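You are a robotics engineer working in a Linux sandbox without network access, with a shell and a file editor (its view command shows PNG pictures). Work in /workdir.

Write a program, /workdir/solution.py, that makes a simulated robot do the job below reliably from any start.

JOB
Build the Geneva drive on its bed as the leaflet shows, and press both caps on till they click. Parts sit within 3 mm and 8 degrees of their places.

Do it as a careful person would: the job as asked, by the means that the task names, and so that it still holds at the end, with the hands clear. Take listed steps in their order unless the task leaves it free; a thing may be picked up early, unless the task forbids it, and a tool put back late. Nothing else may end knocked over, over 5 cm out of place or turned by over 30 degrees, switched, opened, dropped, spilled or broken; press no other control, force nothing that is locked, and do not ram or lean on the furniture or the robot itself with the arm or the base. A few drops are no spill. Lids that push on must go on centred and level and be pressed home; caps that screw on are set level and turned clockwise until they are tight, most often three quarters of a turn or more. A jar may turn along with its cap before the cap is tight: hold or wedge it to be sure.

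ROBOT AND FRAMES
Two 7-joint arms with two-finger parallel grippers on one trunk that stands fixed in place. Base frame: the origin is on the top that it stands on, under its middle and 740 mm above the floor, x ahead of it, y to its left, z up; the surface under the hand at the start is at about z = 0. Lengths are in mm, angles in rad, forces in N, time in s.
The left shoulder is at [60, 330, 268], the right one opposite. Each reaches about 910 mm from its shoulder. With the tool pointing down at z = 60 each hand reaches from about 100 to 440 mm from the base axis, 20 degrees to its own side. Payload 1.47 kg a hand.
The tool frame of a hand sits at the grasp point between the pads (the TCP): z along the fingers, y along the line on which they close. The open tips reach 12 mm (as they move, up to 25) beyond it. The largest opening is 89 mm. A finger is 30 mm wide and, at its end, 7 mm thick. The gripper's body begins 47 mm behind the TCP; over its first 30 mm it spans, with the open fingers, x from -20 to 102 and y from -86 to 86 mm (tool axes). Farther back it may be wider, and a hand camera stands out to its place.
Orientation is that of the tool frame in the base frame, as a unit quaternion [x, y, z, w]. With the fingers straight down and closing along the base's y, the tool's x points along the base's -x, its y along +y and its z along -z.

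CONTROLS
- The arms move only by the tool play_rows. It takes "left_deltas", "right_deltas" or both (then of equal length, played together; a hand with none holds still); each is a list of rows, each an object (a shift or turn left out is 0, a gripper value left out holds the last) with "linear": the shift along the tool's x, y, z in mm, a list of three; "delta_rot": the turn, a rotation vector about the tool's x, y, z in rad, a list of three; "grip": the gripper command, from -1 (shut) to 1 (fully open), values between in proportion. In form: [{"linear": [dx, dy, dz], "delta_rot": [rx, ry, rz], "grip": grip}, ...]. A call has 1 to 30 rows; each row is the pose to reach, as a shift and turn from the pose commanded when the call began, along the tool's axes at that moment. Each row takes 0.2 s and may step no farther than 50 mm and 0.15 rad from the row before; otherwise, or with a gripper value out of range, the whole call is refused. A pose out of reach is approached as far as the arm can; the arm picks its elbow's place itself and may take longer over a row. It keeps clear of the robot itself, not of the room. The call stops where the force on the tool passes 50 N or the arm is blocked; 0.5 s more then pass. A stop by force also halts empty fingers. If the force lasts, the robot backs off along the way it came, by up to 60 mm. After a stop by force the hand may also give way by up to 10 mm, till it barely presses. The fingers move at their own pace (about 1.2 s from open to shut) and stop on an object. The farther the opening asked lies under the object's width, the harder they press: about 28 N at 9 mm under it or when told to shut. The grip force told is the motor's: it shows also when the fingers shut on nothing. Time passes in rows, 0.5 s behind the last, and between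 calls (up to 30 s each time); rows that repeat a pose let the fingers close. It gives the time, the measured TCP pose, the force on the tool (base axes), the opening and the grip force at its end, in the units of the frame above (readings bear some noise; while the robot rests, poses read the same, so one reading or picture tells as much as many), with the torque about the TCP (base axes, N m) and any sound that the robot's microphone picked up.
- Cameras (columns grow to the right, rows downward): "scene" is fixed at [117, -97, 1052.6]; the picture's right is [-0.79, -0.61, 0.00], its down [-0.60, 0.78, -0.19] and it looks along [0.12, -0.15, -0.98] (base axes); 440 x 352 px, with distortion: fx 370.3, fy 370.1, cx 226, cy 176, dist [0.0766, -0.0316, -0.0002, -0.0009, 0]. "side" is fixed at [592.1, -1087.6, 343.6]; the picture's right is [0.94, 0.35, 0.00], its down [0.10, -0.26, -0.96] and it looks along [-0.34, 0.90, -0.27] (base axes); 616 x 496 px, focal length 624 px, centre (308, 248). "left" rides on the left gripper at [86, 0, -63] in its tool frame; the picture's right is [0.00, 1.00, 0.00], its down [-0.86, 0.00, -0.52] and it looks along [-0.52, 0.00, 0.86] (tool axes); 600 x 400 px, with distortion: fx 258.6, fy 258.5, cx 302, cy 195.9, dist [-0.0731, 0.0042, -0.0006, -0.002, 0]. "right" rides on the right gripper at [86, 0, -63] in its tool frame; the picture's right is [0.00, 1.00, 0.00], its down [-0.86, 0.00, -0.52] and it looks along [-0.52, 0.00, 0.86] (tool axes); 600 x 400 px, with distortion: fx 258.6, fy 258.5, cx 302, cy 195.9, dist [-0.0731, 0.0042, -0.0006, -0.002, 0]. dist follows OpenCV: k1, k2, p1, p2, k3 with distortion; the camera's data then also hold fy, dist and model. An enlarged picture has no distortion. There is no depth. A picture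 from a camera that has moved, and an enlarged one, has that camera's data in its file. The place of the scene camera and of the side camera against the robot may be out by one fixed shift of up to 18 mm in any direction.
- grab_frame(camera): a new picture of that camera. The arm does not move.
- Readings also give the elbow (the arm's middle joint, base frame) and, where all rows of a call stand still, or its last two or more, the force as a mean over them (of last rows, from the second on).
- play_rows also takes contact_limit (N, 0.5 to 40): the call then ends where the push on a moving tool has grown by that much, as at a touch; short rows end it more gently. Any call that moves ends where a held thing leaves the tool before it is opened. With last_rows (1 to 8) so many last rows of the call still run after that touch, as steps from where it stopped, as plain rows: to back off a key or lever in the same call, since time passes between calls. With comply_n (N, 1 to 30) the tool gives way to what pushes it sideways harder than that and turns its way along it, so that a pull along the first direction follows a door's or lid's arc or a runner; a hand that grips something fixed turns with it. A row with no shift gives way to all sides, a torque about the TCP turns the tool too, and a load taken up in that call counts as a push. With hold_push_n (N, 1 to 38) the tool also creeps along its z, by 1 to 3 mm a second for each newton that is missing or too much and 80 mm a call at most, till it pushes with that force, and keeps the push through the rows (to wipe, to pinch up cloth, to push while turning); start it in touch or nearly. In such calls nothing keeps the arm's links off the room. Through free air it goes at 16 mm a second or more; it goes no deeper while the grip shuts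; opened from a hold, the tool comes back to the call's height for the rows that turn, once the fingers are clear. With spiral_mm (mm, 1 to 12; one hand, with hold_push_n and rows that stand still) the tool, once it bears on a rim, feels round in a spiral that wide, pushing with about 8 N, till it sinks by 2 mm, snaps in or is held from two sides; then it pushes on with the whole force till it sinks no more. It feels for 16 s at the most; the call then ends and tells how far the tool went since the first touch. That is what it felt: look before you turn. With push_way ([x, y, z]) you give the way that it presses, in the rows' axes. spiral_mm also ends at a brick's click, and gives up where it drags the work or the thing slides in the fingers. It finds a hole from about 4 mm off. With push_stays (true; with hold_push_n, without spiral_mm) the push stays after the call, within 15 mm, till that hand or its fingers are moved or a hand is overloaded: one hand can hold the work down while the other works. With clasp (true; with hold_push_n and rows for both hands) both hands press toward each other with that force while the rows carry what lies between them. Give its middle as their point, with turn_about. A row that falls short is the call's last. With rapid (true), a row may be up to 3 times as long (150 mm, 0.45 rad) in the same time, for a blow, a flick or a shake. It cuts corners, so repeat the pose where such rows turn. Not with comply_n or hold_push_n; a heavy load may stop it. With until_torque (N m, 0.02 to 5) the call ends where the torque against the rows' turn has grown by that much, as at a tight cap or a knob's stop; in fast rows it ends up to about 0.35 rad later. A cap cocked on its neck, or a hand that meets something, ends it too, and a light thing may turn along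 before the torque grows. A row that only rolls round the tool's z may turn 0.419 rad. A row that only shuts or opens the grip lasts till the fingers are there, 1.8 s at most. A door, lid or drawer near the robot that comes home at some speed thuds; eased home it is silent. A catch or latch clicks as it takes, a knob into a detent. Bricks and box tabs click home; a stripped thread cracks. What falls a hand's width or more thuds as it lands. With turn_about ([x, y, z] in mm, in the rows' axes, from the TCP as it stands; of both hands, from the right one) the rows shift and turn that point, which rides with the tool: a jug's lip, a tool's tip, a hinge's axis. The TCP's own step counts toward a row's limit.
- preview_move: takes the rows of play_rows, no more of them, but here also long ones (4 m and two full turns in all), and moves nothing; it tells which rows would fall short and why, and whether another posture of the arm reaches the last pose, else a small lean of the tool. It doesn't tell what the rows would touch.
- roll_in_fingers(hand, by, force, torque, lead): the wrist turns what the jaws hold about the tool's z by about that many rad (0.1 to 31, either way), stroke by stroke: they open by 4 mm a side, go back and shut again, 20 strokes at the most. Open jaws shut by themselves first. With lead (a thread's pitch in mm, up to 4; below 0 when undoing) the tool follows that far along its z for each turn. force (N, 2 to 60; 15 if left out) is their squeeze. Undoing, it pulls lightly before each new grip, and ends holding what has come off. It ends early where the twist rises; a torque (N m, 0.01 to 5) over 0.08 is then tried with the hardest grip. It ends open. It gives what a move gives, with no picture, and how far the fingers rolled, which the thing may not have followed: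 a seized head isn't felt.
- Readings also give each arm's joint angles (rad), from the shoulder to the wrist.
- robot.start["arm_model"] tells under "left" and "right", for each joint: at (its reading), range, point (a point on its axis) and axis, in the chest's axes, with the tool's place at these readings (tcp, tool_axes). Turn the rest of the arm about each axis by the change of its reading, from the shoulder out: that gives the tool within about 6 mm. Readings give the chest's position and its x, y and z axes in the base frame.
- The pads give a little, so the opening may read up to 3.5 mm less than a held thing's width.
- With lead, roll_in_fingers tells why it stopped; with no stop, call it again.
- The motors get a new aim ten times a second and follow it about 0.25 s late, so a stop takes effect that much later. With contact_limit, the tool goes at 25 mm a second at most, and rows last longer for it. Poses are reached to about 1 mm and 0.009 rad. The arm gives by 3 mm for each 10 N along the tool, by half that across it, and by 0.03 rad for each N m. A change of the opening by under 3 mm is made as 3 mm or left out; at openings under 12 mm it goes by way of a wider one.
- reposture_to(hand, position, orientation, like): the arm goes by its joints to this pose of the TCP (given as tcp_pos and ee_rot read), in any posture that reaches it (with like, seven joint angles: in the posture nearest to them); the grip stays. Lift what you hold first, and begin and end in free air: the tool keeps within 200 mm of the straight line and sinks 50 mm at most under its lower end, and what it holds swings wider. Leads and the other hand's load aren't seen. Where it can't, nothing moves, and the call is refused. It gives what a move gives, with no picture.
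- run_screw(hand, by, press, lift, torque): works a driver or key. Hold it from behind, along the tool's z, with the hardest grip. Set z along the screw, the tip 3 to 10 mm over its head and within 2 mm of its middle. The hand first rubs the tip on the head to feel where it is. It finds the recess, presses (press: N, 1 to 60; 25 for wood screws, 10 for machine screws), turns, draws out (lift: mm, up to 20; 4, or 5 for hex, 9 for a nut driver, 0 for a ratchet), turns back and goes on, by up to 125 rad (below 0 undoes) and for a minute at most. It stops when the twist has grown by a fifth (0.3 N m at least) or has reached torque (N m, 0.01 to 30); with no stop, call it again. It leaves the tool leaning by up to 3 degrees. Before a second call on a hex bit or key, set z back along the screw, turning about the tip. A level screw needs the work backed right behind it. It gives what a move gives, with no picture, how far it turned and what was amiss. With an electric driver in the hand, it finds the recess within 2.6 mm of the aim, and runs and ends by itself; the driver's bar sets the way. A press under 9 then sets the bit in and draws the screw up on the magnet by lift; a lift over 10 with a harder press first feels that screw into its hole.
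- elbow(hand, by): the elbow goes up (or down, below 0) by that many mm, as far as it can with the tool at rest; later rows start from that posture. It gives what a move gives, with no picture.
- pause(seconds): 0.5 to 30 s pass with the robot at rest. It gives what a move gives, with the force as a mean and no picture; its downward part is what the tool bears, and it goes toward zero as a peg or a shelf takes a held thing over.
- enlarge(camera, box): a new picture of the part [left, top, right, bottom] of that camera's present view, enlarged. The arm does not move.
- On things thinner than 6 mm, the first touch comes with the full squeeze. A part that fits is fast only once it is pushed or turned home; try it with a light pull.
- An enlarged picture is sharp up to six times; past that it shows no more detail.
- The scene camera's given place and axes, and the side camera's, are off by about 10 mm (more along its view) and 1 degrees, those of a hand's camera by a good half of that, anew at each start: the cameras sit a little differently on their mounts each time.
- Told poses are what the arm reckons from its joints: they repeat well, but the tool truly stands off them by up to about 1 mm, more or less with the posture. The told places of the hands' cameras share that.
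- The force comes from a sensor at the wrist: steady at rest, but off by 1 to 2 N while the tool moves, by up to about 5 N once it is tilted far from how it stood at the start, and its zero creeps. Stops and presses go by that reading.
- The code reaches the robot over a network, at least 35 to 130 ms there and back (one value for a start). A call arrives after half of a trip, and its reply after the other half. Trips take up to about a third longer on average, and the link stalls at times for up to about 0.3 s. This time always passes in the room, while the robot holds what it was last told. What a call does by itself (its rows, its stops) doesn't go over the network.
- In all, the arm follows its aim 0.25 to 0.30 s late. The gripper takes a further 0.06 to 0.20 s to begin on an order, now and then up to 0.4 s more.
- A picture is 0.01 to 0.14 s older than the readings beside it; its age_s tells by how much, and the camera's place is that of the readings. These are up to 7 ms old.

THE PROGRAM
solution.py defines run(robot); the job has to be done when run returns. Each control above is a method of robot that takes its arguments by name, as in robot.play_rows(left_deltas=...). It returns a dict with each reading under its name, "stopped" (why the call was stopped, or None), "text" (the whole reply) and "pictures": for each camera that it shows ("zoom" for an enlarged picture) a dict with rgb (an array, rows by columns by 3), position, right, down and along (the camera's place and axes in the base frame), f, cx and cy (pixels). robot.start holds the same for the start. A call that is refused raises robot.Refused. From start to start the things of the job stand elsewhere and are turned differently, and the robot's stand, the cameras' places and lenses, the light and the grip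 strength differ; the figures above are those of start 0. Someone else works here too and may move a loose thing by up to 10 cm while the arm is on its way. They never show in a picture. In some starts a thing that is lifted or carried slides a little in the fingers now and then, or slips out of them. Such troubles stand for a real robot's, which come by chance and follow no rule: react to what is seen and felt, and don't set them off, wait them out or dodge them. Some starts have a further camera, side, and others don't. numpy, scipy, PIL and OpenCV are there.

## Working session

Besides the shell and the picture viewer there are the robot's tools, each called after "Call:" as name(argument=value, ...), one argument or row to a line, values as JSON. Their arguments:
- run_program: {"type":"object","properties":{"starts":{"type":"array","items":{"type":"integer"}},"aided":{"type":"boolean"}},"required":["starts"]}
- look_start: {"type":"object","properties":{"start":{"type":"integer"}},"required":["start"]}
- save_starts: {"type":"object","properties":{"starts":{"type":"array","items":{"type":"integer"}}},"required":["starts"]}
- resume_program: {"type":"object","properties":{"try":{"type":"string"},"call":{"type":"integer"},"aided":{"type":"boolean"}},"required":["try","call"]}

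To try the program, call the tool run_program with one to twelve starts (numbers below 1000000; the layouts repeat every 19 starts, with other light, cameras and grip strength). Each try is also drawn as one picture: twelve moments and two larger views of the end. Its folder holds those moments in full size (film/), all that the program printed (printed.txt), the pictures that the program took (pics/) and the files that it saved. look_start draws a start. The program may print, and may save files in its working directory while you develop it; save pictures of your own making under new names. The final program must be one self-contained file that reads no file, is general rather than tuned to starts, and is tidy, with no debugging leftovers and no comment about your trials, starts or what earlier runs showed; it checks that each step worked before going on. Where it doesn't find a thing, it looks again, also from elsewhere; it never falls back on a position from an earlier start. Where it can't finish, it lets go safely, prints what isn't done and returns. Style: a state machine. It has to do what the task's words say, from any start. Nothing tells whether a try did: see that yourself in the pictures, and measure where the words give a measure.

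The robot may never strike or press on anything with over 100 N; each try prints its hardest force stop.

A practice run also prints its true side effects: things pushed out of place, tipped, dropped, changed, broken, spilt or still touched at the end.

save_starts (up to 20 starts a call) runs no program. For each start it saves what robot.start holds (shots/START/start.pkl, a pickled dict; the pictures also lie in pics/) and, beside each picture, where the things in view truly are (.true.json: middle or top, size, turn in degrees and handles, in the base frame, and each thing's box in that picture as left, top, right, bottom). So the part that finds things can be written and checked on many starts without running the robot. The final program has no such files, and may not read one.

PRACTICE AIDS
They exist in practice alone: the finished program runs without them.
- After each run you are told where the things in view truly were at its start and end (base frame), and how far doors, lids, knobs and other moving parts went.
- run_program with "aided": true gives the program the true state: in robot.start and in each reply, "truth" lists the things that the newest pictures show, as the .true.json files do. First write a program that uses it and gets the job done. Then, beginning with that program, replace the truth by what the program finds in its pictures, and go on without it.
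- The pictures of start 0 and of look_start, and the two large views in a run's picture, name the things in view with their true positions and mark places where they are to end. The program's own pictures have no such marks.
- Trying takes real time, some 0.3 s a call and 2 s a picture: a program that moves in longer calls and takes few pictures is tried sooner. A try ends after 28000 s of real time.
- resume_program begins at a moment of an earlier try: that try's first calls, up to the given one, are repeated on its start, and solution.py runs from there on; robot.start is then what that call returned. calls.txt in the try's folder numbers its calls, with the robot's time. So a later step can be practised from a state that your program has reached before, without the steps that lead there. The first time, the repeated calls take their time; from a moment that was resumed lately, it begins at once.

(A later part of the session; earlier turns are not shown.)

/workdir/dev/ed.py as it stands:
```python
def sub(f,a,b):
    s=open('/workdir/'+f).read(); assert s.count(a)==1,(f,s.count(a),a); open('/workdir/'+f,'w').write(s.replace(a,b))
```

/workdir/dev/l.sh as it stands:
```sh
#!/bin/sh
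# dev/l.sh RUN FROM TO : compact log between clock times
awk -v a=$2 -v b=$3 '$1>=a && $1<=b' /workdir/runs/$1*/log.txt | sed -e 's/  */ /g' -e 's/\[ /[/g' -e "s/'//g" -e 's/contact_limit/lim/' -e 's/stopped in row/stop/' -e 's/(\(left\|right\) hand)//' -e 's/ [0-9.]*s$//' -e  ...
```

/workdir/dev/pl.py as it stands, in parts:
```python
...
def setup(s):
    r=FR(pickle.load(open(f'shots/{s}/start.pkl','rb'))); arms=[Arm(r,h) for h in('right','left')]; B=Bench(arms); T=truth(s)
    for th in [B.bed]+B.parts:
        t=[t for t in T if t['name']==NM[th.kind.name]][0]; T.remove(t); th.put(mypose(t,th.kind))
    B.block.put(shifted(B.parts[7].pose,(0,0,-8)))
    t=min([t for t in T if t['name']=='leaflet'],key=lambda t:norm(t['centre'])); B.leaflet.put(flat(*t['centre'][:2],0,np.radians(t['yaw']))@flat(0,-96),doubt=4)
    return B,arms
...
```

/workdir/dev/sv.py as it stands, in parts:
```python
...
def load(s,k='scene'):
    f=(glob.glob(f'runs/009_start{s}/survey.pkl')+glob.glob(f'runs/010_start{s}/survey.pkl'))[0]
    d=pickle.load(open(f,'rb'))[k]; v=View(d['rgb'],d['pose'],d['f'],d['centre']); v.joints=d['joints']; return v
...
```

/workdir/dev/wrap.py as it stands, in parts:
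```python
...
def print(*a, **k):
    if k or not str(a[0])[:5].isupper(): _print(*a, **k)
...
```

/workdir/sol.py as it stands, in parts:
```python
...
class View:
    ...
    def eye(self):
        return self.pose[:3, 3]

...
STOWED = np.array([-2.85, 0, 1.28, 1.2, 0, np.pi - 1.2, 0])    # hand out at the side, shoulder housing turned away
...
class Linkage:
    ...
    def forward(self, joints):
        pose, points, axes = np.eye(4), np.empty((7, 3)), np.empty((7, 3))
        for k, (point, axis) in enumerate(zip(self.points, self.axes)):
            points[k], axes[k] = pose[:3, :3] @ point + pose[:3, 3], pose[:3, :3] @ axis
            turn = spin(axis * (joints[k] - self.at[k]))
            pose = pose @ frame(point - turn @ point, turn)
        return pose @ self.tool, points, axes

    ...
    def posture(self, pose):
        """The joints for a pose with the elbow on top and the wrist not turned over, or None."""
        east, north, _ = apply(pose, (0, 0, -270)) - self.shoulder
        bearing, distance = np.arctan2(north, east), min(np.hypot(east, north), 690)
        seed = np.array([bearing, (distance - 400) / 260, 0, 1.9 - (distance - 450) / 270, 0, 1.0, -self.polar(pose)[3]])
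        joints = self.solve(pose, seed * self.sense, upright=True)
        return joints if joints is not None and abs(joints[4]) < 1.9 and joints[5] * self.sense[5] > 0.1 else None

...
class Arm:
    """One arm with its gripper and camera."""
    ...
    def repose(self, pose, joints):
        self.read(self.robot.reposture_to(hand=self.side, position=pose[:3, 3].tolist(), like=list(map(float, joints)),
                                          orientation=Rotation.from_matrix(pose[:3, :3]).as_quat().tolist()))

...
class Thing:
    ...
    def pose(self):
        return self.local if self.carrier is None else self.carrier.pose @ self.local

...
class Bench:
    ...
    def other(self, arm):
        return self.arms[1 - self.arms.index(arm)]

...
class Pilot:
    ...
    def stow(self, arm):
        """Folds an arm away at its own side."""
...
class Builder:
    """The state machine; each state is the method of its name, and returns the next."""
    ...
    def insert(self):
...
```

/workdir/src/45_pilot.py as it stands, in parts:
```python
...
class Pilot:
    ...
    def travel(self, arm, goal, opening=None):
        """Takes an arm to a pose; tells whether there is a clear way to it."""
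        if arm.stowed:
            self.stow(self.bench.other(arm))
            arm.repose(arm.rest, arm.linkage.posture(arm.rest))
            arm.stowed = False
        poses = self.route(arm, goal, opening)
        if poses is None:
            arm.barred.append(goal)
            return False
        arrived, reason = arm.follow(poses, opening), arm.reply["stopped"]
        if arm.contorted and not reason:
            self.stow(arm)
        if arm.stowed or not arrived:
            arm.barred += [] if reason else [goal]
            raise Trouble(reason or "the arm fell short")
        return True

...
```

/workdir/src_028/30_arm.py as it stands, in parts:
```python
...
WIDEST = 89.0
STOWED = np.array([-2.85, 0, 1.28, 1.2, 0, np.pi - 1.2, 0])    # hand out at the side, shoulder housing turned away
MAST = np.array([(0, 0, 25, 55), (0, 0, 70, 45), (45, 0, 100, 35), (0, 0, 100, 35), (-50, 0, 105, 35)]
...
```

Call:
run_program(
  starts=[109],
  aided=true,
)

```text
start 109: the program ran to its end; ended at 53 s after 19 calls; force stops 0; side effects: none; picture: runs/030_start109/film.png
truly, at the start (base frame, mm): drive bed middle [330.0, -370.0, 38.0], turned 120.0 degrees; short collar middle [266.0, 134.0, 4.0], turned -169.0 degrees; tall collar middle [561.0, -151.0, 9.0], turned 132.0 degrees; crank wheel middle [-40.0, -214.0, 22.0], turned -51.0 degrees; pin roller middle [326.0, -20.0, 5.0], turned 95.0 degrees; star wheel middle [505.0, -270.0, 17.0], turned -52.0 degrees; crank handle middle [111.0, -17.0, 20.0], turned 168.0 degrees; index dial middle [409.0, -45.0, 5.0], turned 119.0 degrees; dial pointer middle [212.0, 60.0, 33.0], turned -65.0 degrees; post cap middle [261.0, -166.0, 8.0], turned -128.0 degrees; post cap middle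 [478.0, -449.0, 8.0], turned 127.0 degrees; leaflet middle [518.0, 98.0, 133.0], turned -48.0 degrees; pointer block middle [212.0, 61.0, 11.0], turned -65.0 degrees
truly, at the end (base frame, mm): drive bed middle [330.0, -370.0, 38.0], turned 120.0 degrees; short collar middle [266.0, 134.0, 4.0], turned -169.0 degrees; tall collar middle [561.0, -151.0, 9.0], turned 132.0 degrees; crank wheel middle [-40.0, -214.0, 22.0], turned -51.0 degrees; pin roller middle [326.0, -20.0, 5.0], turned 95.0 degrees; star wheel middle [505.0, -270.0, 17.0], turned -52.0 degrees; crank handle middle [111.0, -17.0, 20.0], turned 168.0 degrees; index dial middle [409.0, -45.0, 5.0], turned 119.0 degrees; dial pointer middle [212.0, 60.0, 33.0], turned -65.0 degrees; post cap middle [261.0, -166.0, 8.0], turned -128.0 degrees; post cap middle [478.0, -449.0, 8.0], turned 127.0 degrees; leaflet middle [518.0, 98.0, 133.0], turned -48.0 degrees; pointer block middle [212.0, 61.0, 11.0], turned -65.0 degrees
start [ 1.85 -0.86 -1.46  1.92 -0.86  1.42 -2.53] [ 0.77  0.05  0.07  1.68 -0.01  1.4  -2.29]
stowed [ 1.14  0.   -2.72  1.2   0.    1.94 -0.  ]
(0, 0, 0) [-1.57 -0.  ] 28.3 [ 1.14  0.   -2.72  1.2   0.    1.94 -0.  ] [  60.2 -749.4  510.3]
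(0, 0, -3) [-1.57 -0.  ] 32.2 [ 1.14  0.01 -2.71  1.22  0.01  1.93 -0.01] [  60.4 -749.5  507.7]
(0, 0, -20) [-1.57 -0.  ] 36.0 [ 1.5   0.05 -3.08  1.32  0.01  1.87 -0.01] [  59.9 -749.8  490.4]
(0, 0, 0) [-2.85  1.28] 41.5 [-1.17  0.   -0.41  1.2   0.01  1.95 -0.  ] [  59.8 -749.7  510.2]
(0, 0, 0) [-1.57 -0.  ] 42.8 [-1.17  0.   -0.41  1.2   0.01  1.95 -0.  ] [  59.8 -749.7  510.1]
(0, 3, 0) [-1.57 -0.  ] 44.0 [-1.16 -0.01 -0.41  1.2   0.    1.95 -0.  ] [  59.5 -746.6  511.2]
(0, 0, 0) [-2.85  1.28] 46.6 [-1.16 -0.   -0.41  1.2  -0.01  1.94  0.  ] [  60.1 -749.2  510.6]
(0, 20, 0) [-1.57 -0.  ] 47.8 [-1.52 -0.08 -0.04  1.29 -0.01  1.93  0.  ] [  60.5 -729.5  511.2]
(0, 0, 0) [-2.85  1.28] 50.0 [-2.27 -0.    0.69  1.2   0.    1.94 -0.  ] [  59.7 -749.7  510. ]
(60, 0, 0) [-1.57 -0.  ] 51.8 [-2.16  0.02  0.75  1.18 -0.02  1.94  0.15] [ 120.1 -749.5  510.8]
(0, 0, 0) [-2.85  1.28] 53.2 [-2.21 -0.    0.64  1.2   0.    1.94  0.  ] [  59.8 -749.4  510.7]
clock: 53.2
left_tcp_pos: [389.7, -39.8, 330.5]
left_ee_rot: [0.0, 1.0, 0.0, 0.001]
left_ft_force: [0.1, 0.1, -0.1]
left_ft_torque: [0.0, 0.01, 0.0]
left_opening: 88.8
left_grip_force: 0.1
left_joint angles: [0.77, 0.054, 0.077, 1.682, -0.005, 1.403, -2.295]
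left_elbow: [105.9, 279.9, 558.1]
right_tcp_pos: [59.8, -749.4, 510.7]
right_ee_rot: [-0.706, 0.708, 0.0, -0.001]
right_ft_force: [-0.6, 0.3, 0.3]
right_ft_torque: [-0.04, -0.09, 0.0]
right_opening: 88.8
right_grip_force: 0.0
right_joint angles: [-2.215, -0.003, 0.641, 1.204, 0.002, 1.937, 0.0]
right_elbow: [61.2, -381.9, 561.0]
chest posi
```

```bash
cd /workdir; cat sol.py > solution.py; cat >> solution.py <<'E'


def run(robot):
    np.set_printoptions(precision=2, suppress=True, linewidth=250)
    B = Builder(robot); arm = B.arms[0]
    B.pilot.stow(arm); print("stowed", arm.joints)
    usual = arm.linkage.posture(arm.rest); flip = usual + (2.7, 0, -2.7, 0, 0, 0, 0)
    W = np.eye(7)[6]; L = np.array([0,0,0,1,0,-1,0])
    for tag, like in (("L.25", usual + .25*L), ("S", STOWED), ("L.25", usual + .25*L), ("F", flip), ("L.25", usual + .25*L), ("U", usual),
                      ("FW.5", flip + .5*W), ("U", usual), ("SW1", STOWED + W), ("U", usual), ("SW.2", STOWED + .2*W), ("U", usual), ("SL.1", STOWED + .1*L), ("U", usual)):
        arm.repose(arm.linkage.forward(like)[0], like); print(tag, like[[0,2]], arm.reply["clock"], arm.joints[:3], arm.pose[:3,3].round())
E
```

```text
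(no output)
```

Call:
run_program(
  starts=[109],
  aided=true,
)

```text
start 109: the program ran to its end; ended at 74 s after 22 calls; force stops 0; side effects: none; picture: runs/031_start109/film.png
truly, at the start (base frame, mm): drive bed middle [330.0, -370.0, 38.0], turned 120.0 degrees; short collar middle [266.0, 134.0, 4.0], turned -169.0 degrees; tall collar middle [561.0, -151.0, 9.0], turned 132.0 degrees; crank wheel middle [-40.0, -214.0, 22.0], turned -51.0 degrees; pin roller middle [326.0, -20.0, 5.0], turned 95.0 degrees; star wheel middle [505.0, -270.0, 17.0], turned -52.0 degrees; crank handle middle [111.0, -17.0, 20.0], turned 168.0 degrees; index dial middle [409.0, -45.0, 5.0], turned 119.0 degrees; dial pointer middle [212.0, 60.0, 33.0], turned -65.0 degrees; post cap middle [261.0, -166.0, 8.0], turned -128.0 degrees; post cap middle [478.0, -449.0, 8.0], turned 127.0 degrees; leaflet middle [518.0, 98.0, 133.0], turned -48.0 degrees; pointer block middle [212.0, 61.0, 11.0], turned -65.0 degrees
truly, at the end (base frame, mm): drive bed middle [330.0, -370.0, 38.0], turned 120.0 degrees; short collar middle [266.0, 134.0, 4.0], turned -169.0 degrees; tall collar middle [561.0, -151.0, 9.0], turned 132.0 degrees; crank wheel middle [-40.0, -214.0, 22.0], turned -51.0 degrees; pin roller middle [326.0, -20.0, 5.0], turned 95.0 degrees; star wheel middle [505.0, -270.0, 17.0], turned -52.0 degrees; crank handle middle [111.0, -17.0, 20.0], turned 168.0 degrees; index dial middle [409.0, -45.0, 5.0], turned 119.0 degrees; dial pointer middle [212.0, 60.0, 33.0], turned -65.0 degrees; post cap middle [261.0, -166.0, 8.0], turned -128.0 degrees; post cap middle [478.0, -449.0, 8.0], turned 127.0 degrees; leaflet middle [518.0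, 98.0, 133.0], turned -48.0 degrees; pointer block middle [212.0, 61.0, 11.0], turned -65.0 degrees
stowed [ 1.14  0.   -2.71  1.2   0.    1.94 -0.  ]
L.25 [-1.57 -0.  ] 28.0 [ 1.09  0.   -2.67] [  60. -789.  433.]
S [-2.85  1.28] 33.1 [ 1.05  0.   -2.62] [  61. -750.  510.]
L.25 [-1.57 -0.  ] 36.8 [ 1.01 -0.   -2.58] [  60. -790.  433.]
F [ 1.13 -2.7 ] 37.9 [ 0.96  0.01 -2.54] [  59. -750.  511.]
L.25 [-1.57 -0.  ] 41.6 [ 0.93  0.   -2.5 ] [  60. -789.  433.]
U [-1.57 -0.  ] 45.2 [ 0.89  0.   -2.46] [  60. -750.  510.]
FW.5 [ 1.13 -2.7 ] 46.6 [ 0.85  0.   -2.42] [  60. -750.  510.]
U [-1.57 -0.  ] 50.1 [ 0.81  0.   -2.38] [  60. -750.  510.]
SW1 [-2.85  1.28] 54.8 [ 0.74  0.   -2.31] [  60. -750.  511.]
U [-1.57 -0.  ] 58.2 [ 0.67  0.   -2.24] [  60. -750.  511.]
SW.2 [-2.85  1.28] 62.9 [ 0.66  0.   -2.23] [  60. -750.  511.]
U [-1.57 -0.  ] 66.1 [ 0.65  0.   -2.22] [  60. -750.  510.]
SL.1 [-2.85  1.28] 70.7 [ 0.63  0.01 -2.21] [  61. -768.  480.]
U [-1.57 -0.  ] 74.0 [ 0.62  0.01 -2.19] [  60. -750.  510.]
```

```bash
cd /workdir; cat sol.py > solution.py; cat >> solution.py <<'E'

STOWED = np.array([-1.57, -0.25, 0, 1.2, 0, np.pi - 0.95, 0])
def run(robot):
    np.set_printoptions(precision=2, suppress=True, linewidth=250)
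    B = Builder(robot); arm = B.arms[0]
    print(arm.rest.round(2)[:3].tolist())
    rp = Arm.repose
    def repose(self, pose, like):
        q = self.joints[:3]; rp(self, pose, like); print("  repo", q, np.array(like)[:3], self.joints[:3], self.reply["clock"], self.pose[:3,3].round())
    Arm.repose = repose
    B.pilot.stow(arm); print("stowed", arm.joints)
    for like in (STOWED, STOWED + (-1.28, 0, 1.28, 0, 0, 0, 0), STOWED, STOWED + (2.8, 0.5, -2.8, 0, 0, 0, 0), STOWED, STOWED, STOWED + (2.8, 0, -2.8, 0, 0, 0, 0), STOWED):
        try: arm.repose(arm.linkage.forward(like)[0], like)
        except robot.Refused as e: print(e)
    B.pilot.stow(B.arms[1])
E
```

```text
(no output)
```

Call:
run_program(
  starts=[109],
  aided=true,
)

```text
start 109: the program ran to its end; ended at 52 s after 22 calls; force stops 0; side effects: none; picture: runs/032_start109/film.png
truly, at the start (base frame, mm): drive bed middle [330.0, -370.0, 38.0], turned 120.0 degrees; short collar middle [266.0, 134.0, 4.0], turned -169.0 degrees; tall collar middle [561.0, -151.0, 9.0], turned 132.0 degrees; crank wheel middle [-40.0, -214.0, 22.0], turned -51.0 degrees; pin roller middle [326.0, -20.0, 5.0], turned 95.0 degrees; star wheel middle [505.0, -270.0, 17.0], turned -52.0 degrees; crank handle middle [111.0, -17.0, 20.0], turned 168.0 degrees; index dial middle [409.0, -45.0, 5.0], turned 119.0 degrees; dial pointer middle [212.0, 60.0, 33.0], turned -65.0 degrees; post cap middle [261.0, -166.0, 8.0], turned -128.0 degrees; post cap middle [478.0, -449.0, 8.0], turned 127.0 degrees; leaflet middle [518.0, 98.0, 133.0], turned -48.0 degrees; pointer block middle [212.0, 61.0, 11.0], turned -65.0 degrees
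truly, at the end (base frame, mm): drive bed middle [330.0, -370.0, 38.0], turned 120.0 degrees; short collar middle [266.0, 134.0, 4.0], turned -169.0 degrees; tall collar middle [561.0, -151.0, 9.0], turned 132.0 degrees; crank wheel middle [-40.0, -214.0, 22.0], turned -51.0 degrees; pin roller middle [326.0, -20.0, 5.0], turned 95.0 degrees; star wheel middle [505.0, -270.0, 17.0], turned -52.0 degrees; crank handle middle [111.0, -17.0, 20.0], turned 168.0 degrees; index dial middle [409.0, -45.0, 5.0], turned 119.0 degrees; dial pointer middle [212.0, 60.0, 33.0], turned -65.0 degrees; post cap middle [261.0, -166.0, 8.0], turned -128.0 degrees; post cap middle [478.0, -449.0, 8.0], turned 127.0 degrees
[[0.0, -1.0, -0.0, 60.06], [-1.0, -0.0, -0.0, -617.97], [0.0, 0.0, -1.0, 580.34]]
  repo [-0.43 -0.38 -0.65] [-1.57 -0.25  0.  ] [-1.57 -0.25  0.  ] 15.4 [  60. -619.  580.]
stowed [-1.57 -0.25  0.    1.2   0.    2.19 -0.  ]
  repo [-1.57 -0.25  0.  ] [-1.57 -0.25  0.  ] [-1.57 -0.25  0.  ] 16.2 [  60. -618.  580.]
  repo [-1.57 -0.25  0.  ] [-2.85 -0.25  1.28] [-2.75 -0.19  1.26] 18.5 [ 118. -669.  517.]
  repo [-2.75 -0.19  1.26] [-1.57 -0.25  0.  ] [-1.57 -0.25  0.  ] 20.8 [  60. -618.  580.]
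  repo [-1.57 -0.25  0.  ] [ 1.23  0.25 -2.8 ] [ 1.12  0.27 -2.73] 24.9 [  82. -622.  575.]
  repo [ 1.12  0.27 -2.73] [-1.57 -0.25  0.  ] [-1.58 -0.25  0.  ] 29.8 [  60. -618.  580.]
  repo [-1.58 -0.25  0.  ] [-1.57 -0.25  0.  ] [-1.58 -0.25  0.  ] 30.7 [  60. -618.  580.]
  repo [-1.58 -0.25  0.  ] [ 1.23 -0.25 -2.8 ] [ 1.11 -0.26 -2.65] 34.5 [  45. -730.  410.]
  repo [ 1.11 -0.26 -2.65] [-1.57 -0.25  0.  ] [-1.57 -0.25 -0.  ] 38.4 [  60. -618.  580.]
  repo [ 0.15 -0.14 -0.41] [-0.33 -0.13 -0.  ] [-0.31 -0.13 -0.02] 44.9 [433. 457. 498.]
  repo [-0.89 -0.29 -0.44] [-1.57 -0.25 -0.  ] [-1.56 -0.25 -0.01] 51.3 [ 60. 618. 581.]
  repo [-1.56 -0.25 -0.01] [-1.57 -0.25  0.  ] [-1.56 -0.25 -0.01] 52.1 [ 60. 618. 581.]
```

```bash
cd /workdir; cat > /tmp/e.py <<'E'
import sys; sys.path.insert(0,'/workdir/dev')
from ed import sub
sub('src/30_arm.py','STOWED = np.array([-2.85, 0, 1.28, 1.2, 0, np.pi - 1.2, 0])    # hand out at the side, shoulder housing turned away',
 'STOWED = np.array([-1.57, 0.16, 0, 0.95, 0, np.pi - 1.11, 0])   # the hand high up at the arm\'s own side')
sub('src/45_pilot.py','''            self.stow(self.bench.other(arm))
            arm.repose(arm.rest, arm.linkage.posture(arm.rest))
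            arm.stowed = False
''','''            self.stow(self.bench.other(arm))
            arm.stowed = False
''')
E
python3 /tmp/e.py; ./dbuild.sh; cat > /tmp/t.py <<'E'
import sys; sys.path.insert(0,'/workdir/dev')
from pl import *
B,arms=setup(0)
for a in arms: print(a.rest.round(2)[:3].tolist(), a.linkage.posture(a.rest).round(2))
for s in range(19):
    st=pickle.load(open(f'shots/{s}/start.pkl','rb')); print(s,np.round(st['right_joint angles'],1)[:3],np.round(st['right_tcp_pos']),np.round(st['left_joint angles'],1)[:3],np.round(st['left_tcp_pos']))
E
python3 /tmp/t.py; (python3 dev/pl.py 0 1 2 3 4 5 6 7 8 9 > /tmp/a.txt 2>&1 &  python3 dev/pl.py 10 11 12 13 14 15 16 17 18 > /tmp/b.txt 2>&1; wait); cat /tmp/a.txt /tmp/b.txt | grep 'NONE\|STAGE\|!\|\^\|rror'| cut -c1-200
```

```text
[[0.0, -1.0, -0.0, 60.2], [-1.0, -0.0, 0.0, -776.88], [-0.0, 0.0, -1.0, 523.85]] [-1.57  0.16 -0.    0.95 -0.    2.03  0.  ]
[[0.0, 1.0, -0.0, 60.26], [1.0, -0.0, 0.0, 776.85], [0.0, -0.0, -1.0, 523.9]] [-1.57  0.16  0.    0.95  0.    2.03  0.  ]
0 [-1.1 -0.4  0.5] [ 413. -486.  345.] [0.7 0.3 0.1] [459. -62. 232.]
1 [-1.1 -0.4  0.5] [ 414. -490.  294.] [0.5 0.2 0.2] [462. -19. 289.]
2 [-1.  -0.4  0.4] [ 370. -523.  312.] [0.8 0.1 0.1] [388. -54. 292.]
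3 [-0.9 -0.9  0.5] [ 305. -390.  264.] [0.5 0.2 0.2] [462. -14. 257.]
4 [ 1.  -0.3 -0.3] [ 375. -112.  315.] [ 1.3 -0.5 -0.8] [420. 194. 264.]
5 [-1.  -0.4  0.3] [ 360. -537.  338.] [0.7 0.3 0.1] [457. -75. 264.]
6 [-1.3 -0.3  0.8] [ 444. -479.  298.] [0.4 0.1 0.3] [462.  11. 293.]
7 [ 1.1 -0.6 -0.4] [ 345. -185.  359.] [ 1.1 -0.4 -0.4] [372. 123. 350.]
8 [ 1.1 -0.5 -0.4] [ 364. -145.  336.] [ 0.7 -0.3 -0.3] [417. 201. 266.]
9 [-1.2 -0.4  0.8] [ 435. -471.  271.] [0.6 0.2 0.2] [462. -31. 297.]
10 [ 1.5 -0.3 -0.9] [ 438. -148.  263.] [ 0.8 -0.4 -0.4] [408. 218. 315.]
11 [ 1.1 -0.4 -0.4] [ 365. -142.  332.] [ 1.1 -0.5 -0.4] [360. 155. 344.]
12 [-1.1 -0.4  0.4] [ 385. -529.  362.] [0.4 0.2 0.3] [463.  -7. 317.]
13 [-1.1 -0.3  0.7] [ 445. -461.  254.] [0.7 0.  0.1] [390. -37. 295.]
14 [-0.7  0.8  1.1] [ 665. -330.  216.] [0.8 0.1 0.1] [389. -44. 295.]
15 [ 1.2 -0.6 -0.9] [ 430. -297.  275.] [ 0.8 -0.3 -0.2] [381.  87. 318.]
16 [ 1.  -0.5 -0.4] [ 363. -147.  341.] [ 1.1 -0.5 -0.4] [358. 158. 357.]
17 [ 1.5 -0.5 -0.9] [ 429. -173.  305.] [ 1.1 -0.4 -0.4] [370. 130. 312.]
18 [ 1.1 -0.6 -0.4] [ 348. -180.  338.] [ 0.8 -0.3 -0.2] [380.  94. 350.]
0 handl:r-21/11k^184 5s
11 short:l0/11 tall :l11/11 crank:l0/11 rolle:l0/11 star :l52/11^340 handl:l0/11 dial:l0/11 point:l0/11 cap:l0/11 7s
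14 crank:r-21/11^250 handl:r-21/11 5s
```

```bash
cd /workdir; dev/l.sh 029_start104 228 300 190 | sed 's/{\(right\|left\) hand out.*//' | grep -v "elbo\|repo" | sed -e 's/ q \[[^]]*\]//' -e 's/play r//' | head -70
```

```text
 228.3 #170  1 [-2.3 0.4 0.3] p [228.1 -230.3 30.1] F [-0.1 0.2 -0.4] o 22.8 
 229.7 #171  2 [0. -0. 0.] p [228.1 -230.3 30.1] F [-0.1 0.3 -0.4] o 12.0 
 231.8 #172  7 [-0.6 -0. -89.9] p [240.4 -218.2 118.5] F [-0.2 0.3 -0.2] o 12.0 
 231.8 #172 CARRY roller 
 234.2 #174  7 [61.7 52.6 -22.3] p [324. -209.5 127.9] F [-0.5 -0.1 -0.4] o 12.0 
 234.2 #175 fit48 roller 0.87 moved [0.1 0.1 -0.3] [-0.2 1.3 0.2] err [-2.5 -0.4 -0.5] 0.0 tilt 0
 234.2 #176 fit49 bed 0.85 moved [-0.8 0.7 0. ] [-0. 0. 0.2] err [0.5 1. 1.5] 0.2 tilt 0
 234.2 #177 fit50 crank wheel 0.69 moved [0. -0.1 0. ] [0. -0. 0.1] err [-0. 0.3 -0.3] 0.0 tilt 0
 234.2 #177 ALIGN roller 
 236.2 #178  1 [0.3 -0.6 9.5] p [322.2 -209.6 119.2] F [0. 0.1 -0.4] o 12.0 rel [0. 0.5 57.5] [-0.1 -0.2 0. ]
 238.5 #180  3 [6.7 -0.6 36.9] {lim: 5} p [320.9 -208.9 81.4] F [0.2 -0.1 -0.1] o 12.0 rel [-1.2 -0.5 19.7] [-0.1 -0.1 0. ]
 238.5 #181 fit51 roller 0.85 moved [0. 0. 0.3] [-0. 0.1 0.5] err [-1.8 0.1 -0.6] 0.0 tilt 1
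 238.5 #182 fit52 bed 0.59 moved [-0.3 0.6 0. ] [-0. 0. 0.3] err [0.2 1.6 1.5] 0.4 tilt 0
 238.5 #183 fit53 crank wheel 0.63 moved [-0.2 -0.2 0. ] [0. -0. -0.8] err [-0.4 0.5 -0.2] -0.5 tilt 0
 238.5 #183 INSERT roller 
 240.3 #184  2 [1.6 0. 4.8] {lim: 5} p [322.5 -208.6 76.5] F [-0.1 0.3 0. ] o 12.0 rel [0.8 0.1 15.1] [-0.2 0.3 -0.1]
 242.8 #185  15 [2.6 -0.1 13.8] {comply_n: 1, lim: 8} p [323.1 -208.2 72.2] F [-0.5 0. 0.3] o 12.0 stop 10 : LIMIT; the commanded pose now lies on the rows line, as far along as the to
 243.8 #186  2 [-1.3 0. -7.1] p [323.1 -208.6 79.2] F [-0.2 -0.1 -0.8] o 12.0 rel [1.3 0.2 17.8] [-0.1 0.4 -0.1]
 243.8 #187 fit54 roller 0.74 moved [0.1 -0.1 0.1] [-0.5 1.2 0.1] err [-2.7 -0.7 0.3] 0.0 tilt 7
 243.8 #188 fit55 bed 0.63 moved [-0.1 -0.2 0. ] [-0.1 0. -0. ] err [0.1 1.4 1.5] 0.4 tilt 0
 243.8 #189 fit56 crank wheel 0.71 moved [0. 0.2 0. ] [0. -0.1 0.6] err [-0.4 0.6 -0.2] 0.0 tilt 0
 245.9 #190  2 [-1.5 0.1 3.3] {lim: 5} p [321.9 -209.1 76.7] F [-0.1 -0.1 -0.5] o 12.0 rel [0.9 0.1 15.5] [0. -0.1 0. ]
 248.7 #191  15 [2.2 0. 14.3] {comply_n: 1, lim: 8} p [321. -209.7 69.9] F [-0.2 -0.4 -0.4] o 12.0 stop 11 : LIMIT; the commanded pose now lies on the rows line, as far along as the to
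 250.4 #192  12 [1.8 0. 11.5] {comply_n: 1, lim: 5} p [320.4 -210. 66.3] F [0.1 -0.2 0.3] o 12.0 stop 6 : LIMIT; the commanded pose now lies on the rows line, as far along as the tool 
 250.4 #193 fit57 roller 0.77 moved [-0. 0.1 0.6] [-0.6 1.9 -0.3] err [-1.7 -0.7 0.1] 0.0 tilt 8
 250.4 #193 !! Trouble it stops 5.7 mm short
 250.4 #193 RECOVER roller 
 252.8 #194 paus r 0 {seconds: 1.5} p [320.4 -210. 66.3] F [-0.1 -0.2 0.2] o 12.0 
 254.8 #195  7 [-7.8 -0.1 -50.9] p [321. -209.9 117.7] F [-0.1 -0.2 -0.5] o 12.0 
 254.8 #195 CARRY roller 
 256.2 #197  3 [-2.1 -0.5 -9.5] p [319.9 -209.3 127.5] F [0. 0.1 -0.1] o 12.0 
 256.2 #198 fit58 roller 0.74 moved [0. 0.1 -0.1] [-0.4 1.5 -0. ] err [-1.5 -0.6 0.4] 0.0 tilt 7
 256.2 #199 fit59 bed 0.79 moved [0.1 -0.4 0. ] [-0. 0. -0.2] err [0.2 1. 1.5] 0.2 tilt 0
 256.2 #200 fit60 crank wheel 0.71 moved [-0.1 0. 0. ] [0. -0. 0.6] err [-0.6 0.3 -0.1] 0.5 tilt 0
 256.2 #200 ALIGN roller 
 258.2 #201  1 [0.8 1. 10.1] p [319.4 -210.6 117.7] F [-0.1 -0.1 -0.4] o 12.0 rel [-0.2 0.2 57.3] [0.1 -0.2 0.5]
 260.4 #203  3 [3.7 -0. 37.1] {lim: 5} p [319.8 -210.4 80.1] F [0. -0.2 -0.5] o 12.0 rel [0.2 0.4 19.7] [-0.4 -0.4 -0.1]
 260.4 #204 fit61 roller 0.74 moved [0.2 -0.3 -0.1] [0.2 0.4 0. ] err [-1.6 -0. 0.1] 0.0 tilt 5
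 260.4 #205 fit62 bed 0.72 moved [-0.1 0.2 0. ] [-0. 0. 0.1] err [0.1 1.2 1.5] 0.3 tilt 0
 260.4 #206 fit63 crank wheel 0.67 moved [-0.1 -0.1 0. ] [0. -0. -0.3] err [-0.7 0.4 -0.1] 0.3 tilt 0
 260.4 #206 INSERT roller 
 262.2 #207  2 [-0.1 -0.8 4.5] {lim: 5} p [319.6 -209.7 75.6] F [0.2 -0.5 -0.3] o 12.0 rel [0.2 -0.2 14.9] [0.4 0.7 -0.1]
 264.9 #208  14 [1.4 0.1 13.9] {comply_n: 1, lim: 8} p [318.9 -210. 69.6] F [-0.1 -0.1 0.1] o 12.0 stop 11 : LIMIT; the commanded pose now lies on the rows line, as far along as the to
 267.0 #209  12 [1.2 0.1 11.9] {comply_n: 1, lim: 5} p [318.8 -210.2 64.2] F [0.1 -0.5 0. ] o 12.0 stop 8 : LIMIT; the commanded pose now lies on the rows line, as far along as the too
 267.0 #210 fit64 roller 0.78 moved [0. -0.1 0.5] [-0.2 1.2 -0.4] err [-1.8 -0.7 -0.4] 0.0 tilt 6
 267.0 #210 !! Trouble it stops 4.0 mm short
 267.0 #210 RECOVER roller 
 269.3 #211 paus r 0 {seconds: 1.5} p [318.9 -210.2 64.3] F [-0. -0.6 -0.1] o 12.0 
 271.4 #212  7 [-5.2 -0.4 -52.7] p [318.6 -210.2 117.6] F [-0.2 -0.2 -0.6] o 12.0 
 271.4 #212 CARRY roller 
 272.8 #214  3 [-0.8 -0.5 -9.2] p [319.2 -210. 126.6] F [0. 0.2 -0.1] o 12.0 
 272.8 #215 fit65 roller 0.86 moved [0. 0.4 -0.2] [-1.7 5.1 -0.2] err [-1.6 -0.1 0.1] 0.0 tilt 4
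 272.8 #216 fit66 bed 0.82 moved [0. -0.1 0. ] [-0. 0. -0.2] err [0.1 1.1 1.5] 0.1 tilt 0
 272.8 #217 fit67 crank wheel 0.71 moved [0.2 -0.1 0. ] [0. -0. 0.2] err [-0.6 0.3 -0. ] 0.3 tilt 0
 272.8 #217 ALIGN roller 
 274.9 #218  1 [-2. 0.3 10.5] p [316.2 -210.6 116.8] F [0. 0. -0.2] o 12.0 rel [-0.3 -0.5 57.5] [0.1 -0.2 -0.2]
 277.2 #220  3 [-0.8 0.6 37.4] {lim: 5} p [316.1 -211.4 78.7] F [-0.2 -0.1 -0.2] o 12.0 rel [-0.9 0.2 19.3] [-0. 0.5 0.1]
 277.2 #221 fit68 roller 0.88 moved [0.1 -0. 0.2] [0.1 -0. 0.5] err [-1.8 0.2 0.1] 0.0 tilt 1
 277.2 #222 fit69 bed 0.75 moved [0. 0.2 0. ] [-0. 0. 0.1] err [0.2 1.3 1.5] 0.2 tilt 0
 277.2 #223 fit70 crank wheel 0.71 moved [-0.2 -0. 0. ] [0. -0. -0.2] err [-0.7 0.5 -0. ] 0.2 tilt 0
 277.2 #223 INSERT roller 
 279.3 #224  2 [0.5 -0.6 4.5] {lim: 5} p [316.6 -210.9 74.3] F [-0.3 -0.4 -0.5] o 12.0 rel [0.1 0.2 15.1] [0.2 -0.1 0.2]
 281.9 #225  15 [-0.4 0.1 14.1] {comply_n: 1, lim: 8} p [316.4 -211. 68.8] F [0. -0.5 -0.2] o 12.0 stop 10 : LIMIT; the commanded pose now lies on the rows line, as far along as the to
 283.2 #226  3 [0.2 -0. -8.4] p [316.5 -211.1 77.1] F [-0.3 -0.6 -0.6] o 12.0 rel [0.1 0.4 17.9] [0.2 -0.2 0.2]
 283.2 #227 fit71 roller 0.86 moved [0.1 -0.1 0.2] [-0.8 3.3 1. ] err [-1.9 0.3 -0.2] 0.0 tilt 2
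 283.2 #228 fit72 bed 0.78 moved [-0.1 -0.4 0. ] [-0. 0. -0.] err [0.1 1. 1.5] 0.2 tilt 0
 283.2 #229 fit73 crank wheel 0.74 moved [0.2 0.3 0. ] [0. -0. 0.8] err [-0.5 0.5 0. ] -0.0 tilt 0
 285.4 #230  2 [-1.1 -0.3 3.7] {lim: 5} p [315.1 -211.2 73.4] F [-0.2 -0.4 -0.3] o 12.0 rel [-0.4 0.1 15. ] [-0.1 -0.1 0.3]
 288.1 #231  15 [-1.2 0. 13.9] {comply_n: 1, lim: 8} p [315.2 -211.2 67.5] F [0.1 -0.3 -0.4] o 12.0 stop 11 : LIMIT; the commanded pose now lies on the rows line, as far along as the t
 289.4 #232  3 [0.8 0. -8.9] p [314.9 -211.4 76.8] F [0. -0.4 -0.4] o 12.0 rel [-0.6 0.3 18.4] [-0.1 -0.1 0.2]
```

```bash
cd /workdir; cat src/22_fit.py src/20_vision.py; dev/l.sh 029_start104 290 325 190 | grep -v "elbo\|repo" | sed -e 's/ q \[[^]]*\]//' -e 's/play r//' | grep -v "bed\|crank" | head -24; python3 dev/m.py 029_start104 47 48 51 54 57 68
```

```text
def nudged(pose, step, pivot):
    """The pose shifted by step[:3] and turned by step[3:] about the pivot."""
    turn = spin(step[3:])
    return frame(turn @ (pose[:3, 3] - pivot) + pivot + step[:3], turn @ pose[:3, :3])


def pixel_jacobian(view, points, normals, pivot):
    """How far each edge point moves along its normal as its body shifts and turns about the pivot."""
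    local = (points - view.eye) @ view.pose[:3, :3]
    push = np.c_[normals, -(normals * local[:, :2]).sum(1) / local[:, 2]] * view.f / local[:, 2:]
    push = push @ view.pose[:3, :3].T
    return np.c_[push, np.cross(points - pivot, push)]


def settle(jacobian, offsets, clarity, stiffness, drift, widths):
    """The step that lays most edge points on edges, found with an ever narrower tolerance."""
    step = np.zeros(jacobian.shape[1])
    for width in widths:
        pull = clarity * np.exp(-0.5 * ((offsets - (jacobian @ step)[:, None]) / width) ** 2)
        total = pull.sum(1) + 1e-9
        weight = total / (total + 0.3) / width ** 2
        step = np.linalg.solve(jacobian.T * weight @ jacobian + stiffness,
                               jacobian.T @ (weight * (pull * offsets).sum(1) / total) - stiffness @ drift)
    return step


def support(view, shape, pose, others=()):
    """The share of the shape's edges that the picture backs; less if few of them are in view."""
    _, pixels, normals = view.edges(shape, pose, 4, others)
    if len(pixels) < 8:
        return 0.0
    offsets, clarity = view.peaks(pixels, normals, 4)
    near = np.abs(offsets) < max(1.2, 0.35 * view.scale(pose[:3, 3]))
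    return float((clarity * near).max(1).sum() / max(len(pixels), 30))


def refine(view, shape, pose, slack, others=()):
    """Fits the pose to the edges in the view; slack is how far each of its six figures may be off."""
    stiffness = np.diag(1 / np.asarray(slack, float) ** 2)
    first = pose
    for widths in (np.geomspace(4, 1, 8), np.geomspace(1.5, 0.7, 6), np.full(4, 0.7)):
        pivot = apply(pose, shape.middle)
        points, pixels, normals = view.edges(shape, pose, 4, others)
        if not len(points):
            break
        drift = np.r_[pivot - apply(first, shape.middle), rotvec(pose @ inv(first))]
        step = settle(pixel_jacobian(view, points, normals, pivot), *view.peaks(pixels, normals, 8), stiffness, drift, widths)
        pose = nudged(pose, step, pivot)
    return pose


def sweep(view, shape, poses, reach, others=(), size=40):
    """Slides each pose by up to reach mm across the picture; gives (score, pose) of its best place."""
    centre = apply(poses[0], shape.middle)
    scale = view.scale(centre)
    shrink = min(1.0, size / (shape.radius * scale))
    slide = int(reach * scale * shrink) + 1
    half = slide + int(2.2 * shape.radius * scale * shrink) + 2
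    origin = view.project(centre) - half / shrink
    tone = cv2.GaussianBlur(view.tone, (0, 0), 0.5 / shrink) if shrink < 0.7 else view.tone
    patch = cv2.warpAffine(tone, np.c_[np.eye(2) * shrink, -origin * shrink], (2 * half + 1,) * 2, borderMode=cv2.BORDER_REPLICATE)
    dx, dy = cv2.Sobel(patch, -1, 1, 0, scale=0.125), cv2.Sobel(patch, -1, 0, 1, scale=0.125)
    xx, xy, yy = (dx * dx).sum(2), (dx * dy).sum(2), (dy * dy).sum(2)
    maps = []
    for angle in np.arange(12) * np.pi / 12:
        c, s = np.cos(angle), np.sin(angle)
        across = c * c * xx + 2 * c * s * xy + s * s * yy
        maps.append(((across / (xx + yy + 1e-9)) ** 4 * across / (across + 0.04 ** 2)).astype(np.float32))
    found = []
    for pose in poses:
        _, pixels, normals = view.edges(shape, pose, 2.5 / shrink, others)
        cells = np.round((pixels - origin) * shrink).astype(int) - slide
        bins = np.round(np.arctan2(normals[:, 1], normals[:, 0]) / (np.pi / 12)).astype(int) % 12
        inside = ((cells >= 0) & (cells <= 2 * (half - slide))).all(1)
        total = np.zeros((2 * slide + 1,) * 2, np.float32)
        for (u, v), k in zip(cells[inside], bins[inside]):
            total += maps[k][v:v + 2 * slide + 1, u:u + 2 * slide + 1]
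        _, best, _, at = cv2.minMaxLoc(total)
        middle = apply(pose, shape.middle)
        moved = view.on_plane(view.project(middle) + (np.array(at) - slide) / shrink, middle[2])[0]
        found.append((best / max(inside.sum(), 20), shifted(pose, moved - middle)))
    return sorted(found, key=lambda item: -item[0])


# ------------------------------------------------------------------ pictures


class View:
    """A picture without distortion and the camera that took it."""

    def __init__(self, rgb, pose, f, centre):
        self.rgb, self.pose, self.f, self.centre = rgb, pose, f, np.asarray(centre, float)
        self.size = np.array(rgb.shape[1::-1])
        self.tone = cv2.GaussianBlur(np.log(rgb.astype(np.float32) + 20), (0, 0), 1.0)
        self.light = cv2.GaussianBlur((rgb.astype(np.float32) / 255 + 0.08) ** 2, (0, 0), 1.0)

    def reduced(self, by):
        rgb = cv2.resize(self.rgb, None, fx=1 / by, fy=1 / by, interpolation=cv2.INTER_AREA)
        return View(rgb, self.pose, self.f / by, (self.centre + 0.5) / by - 0.5)

    @property
    def eye(self):
        return self.pose[:3, 3]

    def project(self, points):
        local = (points - self.eye) @ self.pose[:3, :3]
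        return self.centre + self.f * local[..., :2] / np.maximum(local[..., 2:], 1.0)

    def scale(self, point):
        """Pixels to the millimetre at a point."""
        return self.f / max((point - self.eye) @ self.pose[:3, 2], 1.0)

    def on_plane(self, pixels, z):
        rays = np.c_[(np.atleast_2d(pixels) - self.centre) / self.f, np.ones(len(np.atleast_2d(pixels)))] @ self.pose[:3, :3].T
        return self.eye + rays * (self.eye[2] - z) / np.maximum(-rays[:, 2:], 1e-3)

    def shows(self, pixels, margin=2):
        return ((pixels >= margin) & (pixels < self.size - 1 - margin)).all(-1)

    def edges(self, shape, pose, spacing, others=()):
        """World points, pixels and unit image normals on the visible edges of a shape."""
        points, along = shape.edge_points(apply(inv(pose), self.eye), spacing / self.scale(apply(pose, shape.middle)))
        points, along = apply(pose, points), along @ pose[:3, :3].T
        pixels = self.project(points)
        tangent = self.project(points + 0.1 * along) - pixels
        seen = self.shows(pixels) & (norm(tangent, axis=1) > 0.02 * self.scale(pose[:3, 3]))
        for other, at in others:
            back = inv(at)
            seen[seen] = ~other.hides(apply(back, points[seen]), apply(back, self.eye))
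        return points[seen], pixels[seen], unit(tangent[seen])[:, ::-1] * (1, -1)

    def peaks(self, pixels, normals, reach):
        """Offsets along the normals at which edges lie, and how clear each is."""
        steps = np.arange(-2 * reach - 1, 2 * reach + 2) / 2
        light = 0
        for aside in (-1.5, 0, 1.5):
            at = (pixels + aside * normals[:, ::-1] * (1, -1))[:, None] + steps[:, None] * normals[:, None]
            light = light + cv2.remap(self.light, at.astype(np.float32), None, cv2.INTER_LINEAR, borderMode=cv2.BORDER_REPLICATE)
        rise = light[:, 2:] - light[:, :-2]
        slope, contrast = norm(rise, axis=2), norm(rise / light[:, 1:-1], axis=2)[:, 1:-1]
        left, middle, right = slope[:, :-2], slope[:, 1:-1], slope[:, 2:]
        peak = (middle > left) & (middle >= right)
        fine = np.where(peak, 0.25 * (left - right) / np.minimum(left + right - 2 * middle, -1e-6), 0)
        return steps[2:-2] + fine, peak * contrast ** 2 / (contrast ** 2 + 0.1 ** 2)
 291.6 #236  2 [2.8 0.2 3.4] {lim: 5} p [318.5 -211.3 73.8] F [-0.3 -0.3 -0.2] o 12.0 rel [2.4 0.4 15.2] [0.1 0. 0.1]
 294.0 #237  15 [-0.9 0.2 14.1] {comply_n: 1, lim: 8} p [319. -210.9 69.3] F [-1.1 -0.7 1.2] o 12.0 stop 9 : LIMIT; the commanded pose now lies on the rows line, as far along as the to
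 295.1 #238  2 [0.5 -0.1 -7.3] p [318.9 -210.9 76.4] F [0. 0.1 -0.7] o 12.0 rel [2.9 0.1 17.8] [0.1 -0.1 0.1]
 295.1 #239 fit77 roller 0.81 moved [-0.1 -0.1 0.6] [-0.5 2.3 -0.6] err [-1.8 -0.3 0.1] 0.0 tilt 7
 297.5 #242  3 [-5.9 -0.1 3.4] {lim: 5} p [313.3 -211.9 72.6] F [0.2 -0.4 0.1] o 12.0 rel [-2. -0.1 15.1] [-0.1 -0.2 0. ]
 301.2 #243  15 [-1.6 0.1 14. ] {comply_n: 1, lim: 8} p [313.6 -211.4 59. ] F [-0.2 -0.4 0.2] o 12.0 rel [-1.3 -0.7 1.6] [0.5 -0.7 0.1]
 301.2 #243 RELEASE roller 
 302.4 #244  2 [0. 0. -0.] p [313.6 -211.4 58.9] F [-0.4 -0.5 0.1] o 22.8 rel [-1.3 -0.7 1.5] [0.5 -0.7 -0.1]
 303.9 #245  4 [7. -0.8 -56.5] p [314. -211.6 115.6] F [0. -0.5 0.3] o 22.8 
 303.9 #245 CHECK roller 
 306.0 #246  2 [0. 0. 0.] p [314.2 -211.6 115.6] F [-0. -0.6 0.2] o 88.7 
 306.0 #249 fit82 roller 0.71 moved [0.1 -0. 0.3] [-0.1 0.4 -0.4] err [-0.6 -0.2 1. ] 0.0 tilt 0
 306.0 #249 CHOOSE roller 
 306.0 #249 APPROACH star wheel right pick [257.8 2.4 0. ] place [395.6 -5.2]
 310.0 #251  7 [-43.3 172.5 -15.3] p [310.3 -389.9 123.4] F [-0.2 -0.4 -0.1] o 88.7 
 310.0 #252 fit83 star wheel 0.76 moved [-3.4 -3.7 0. ] [-0. 0. 1.3] err [-0.8 0.4 0. ] 0.3 tilt 0
 310.0 #252 GRASP star wheel 
 312.2 #253  1 [-2.3 4.2 0.3] p [307.2 -393.7 123.2] F [0.1 0. -0.4] o 39.5 
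 316.9 #255  7 [-0. -0.2 88.7] {lim: 5} p [307.3 -393.3 34.5] F [0. -0.2 -0.8] o 39.5 
 316.9 #256 fit84 star wheel 0.76 moved [-0.9 0.6 0. ] [-0. 0. -0.1] err [-1.7 0.9 0. ] 0.3 tilt 0
 318.0 #257  1 [-1. -0.1 0. ] p [306.6 -393.3 34.7] F [-0.2 -0.2 0.1] o 39.1 
 319.7 #258  2 [0. -0. 0.] p [306.5 -393.2 34.7] F [-0.3 -0.3 0.2] o 27.9 
 321.7 #259  7 [0. 0. -88.7] p [305.7 -392.5 123.3] F [-0.1 -0.3 -5.4] o 27.9 
 321.7 #259 CARRY star wheel 
```

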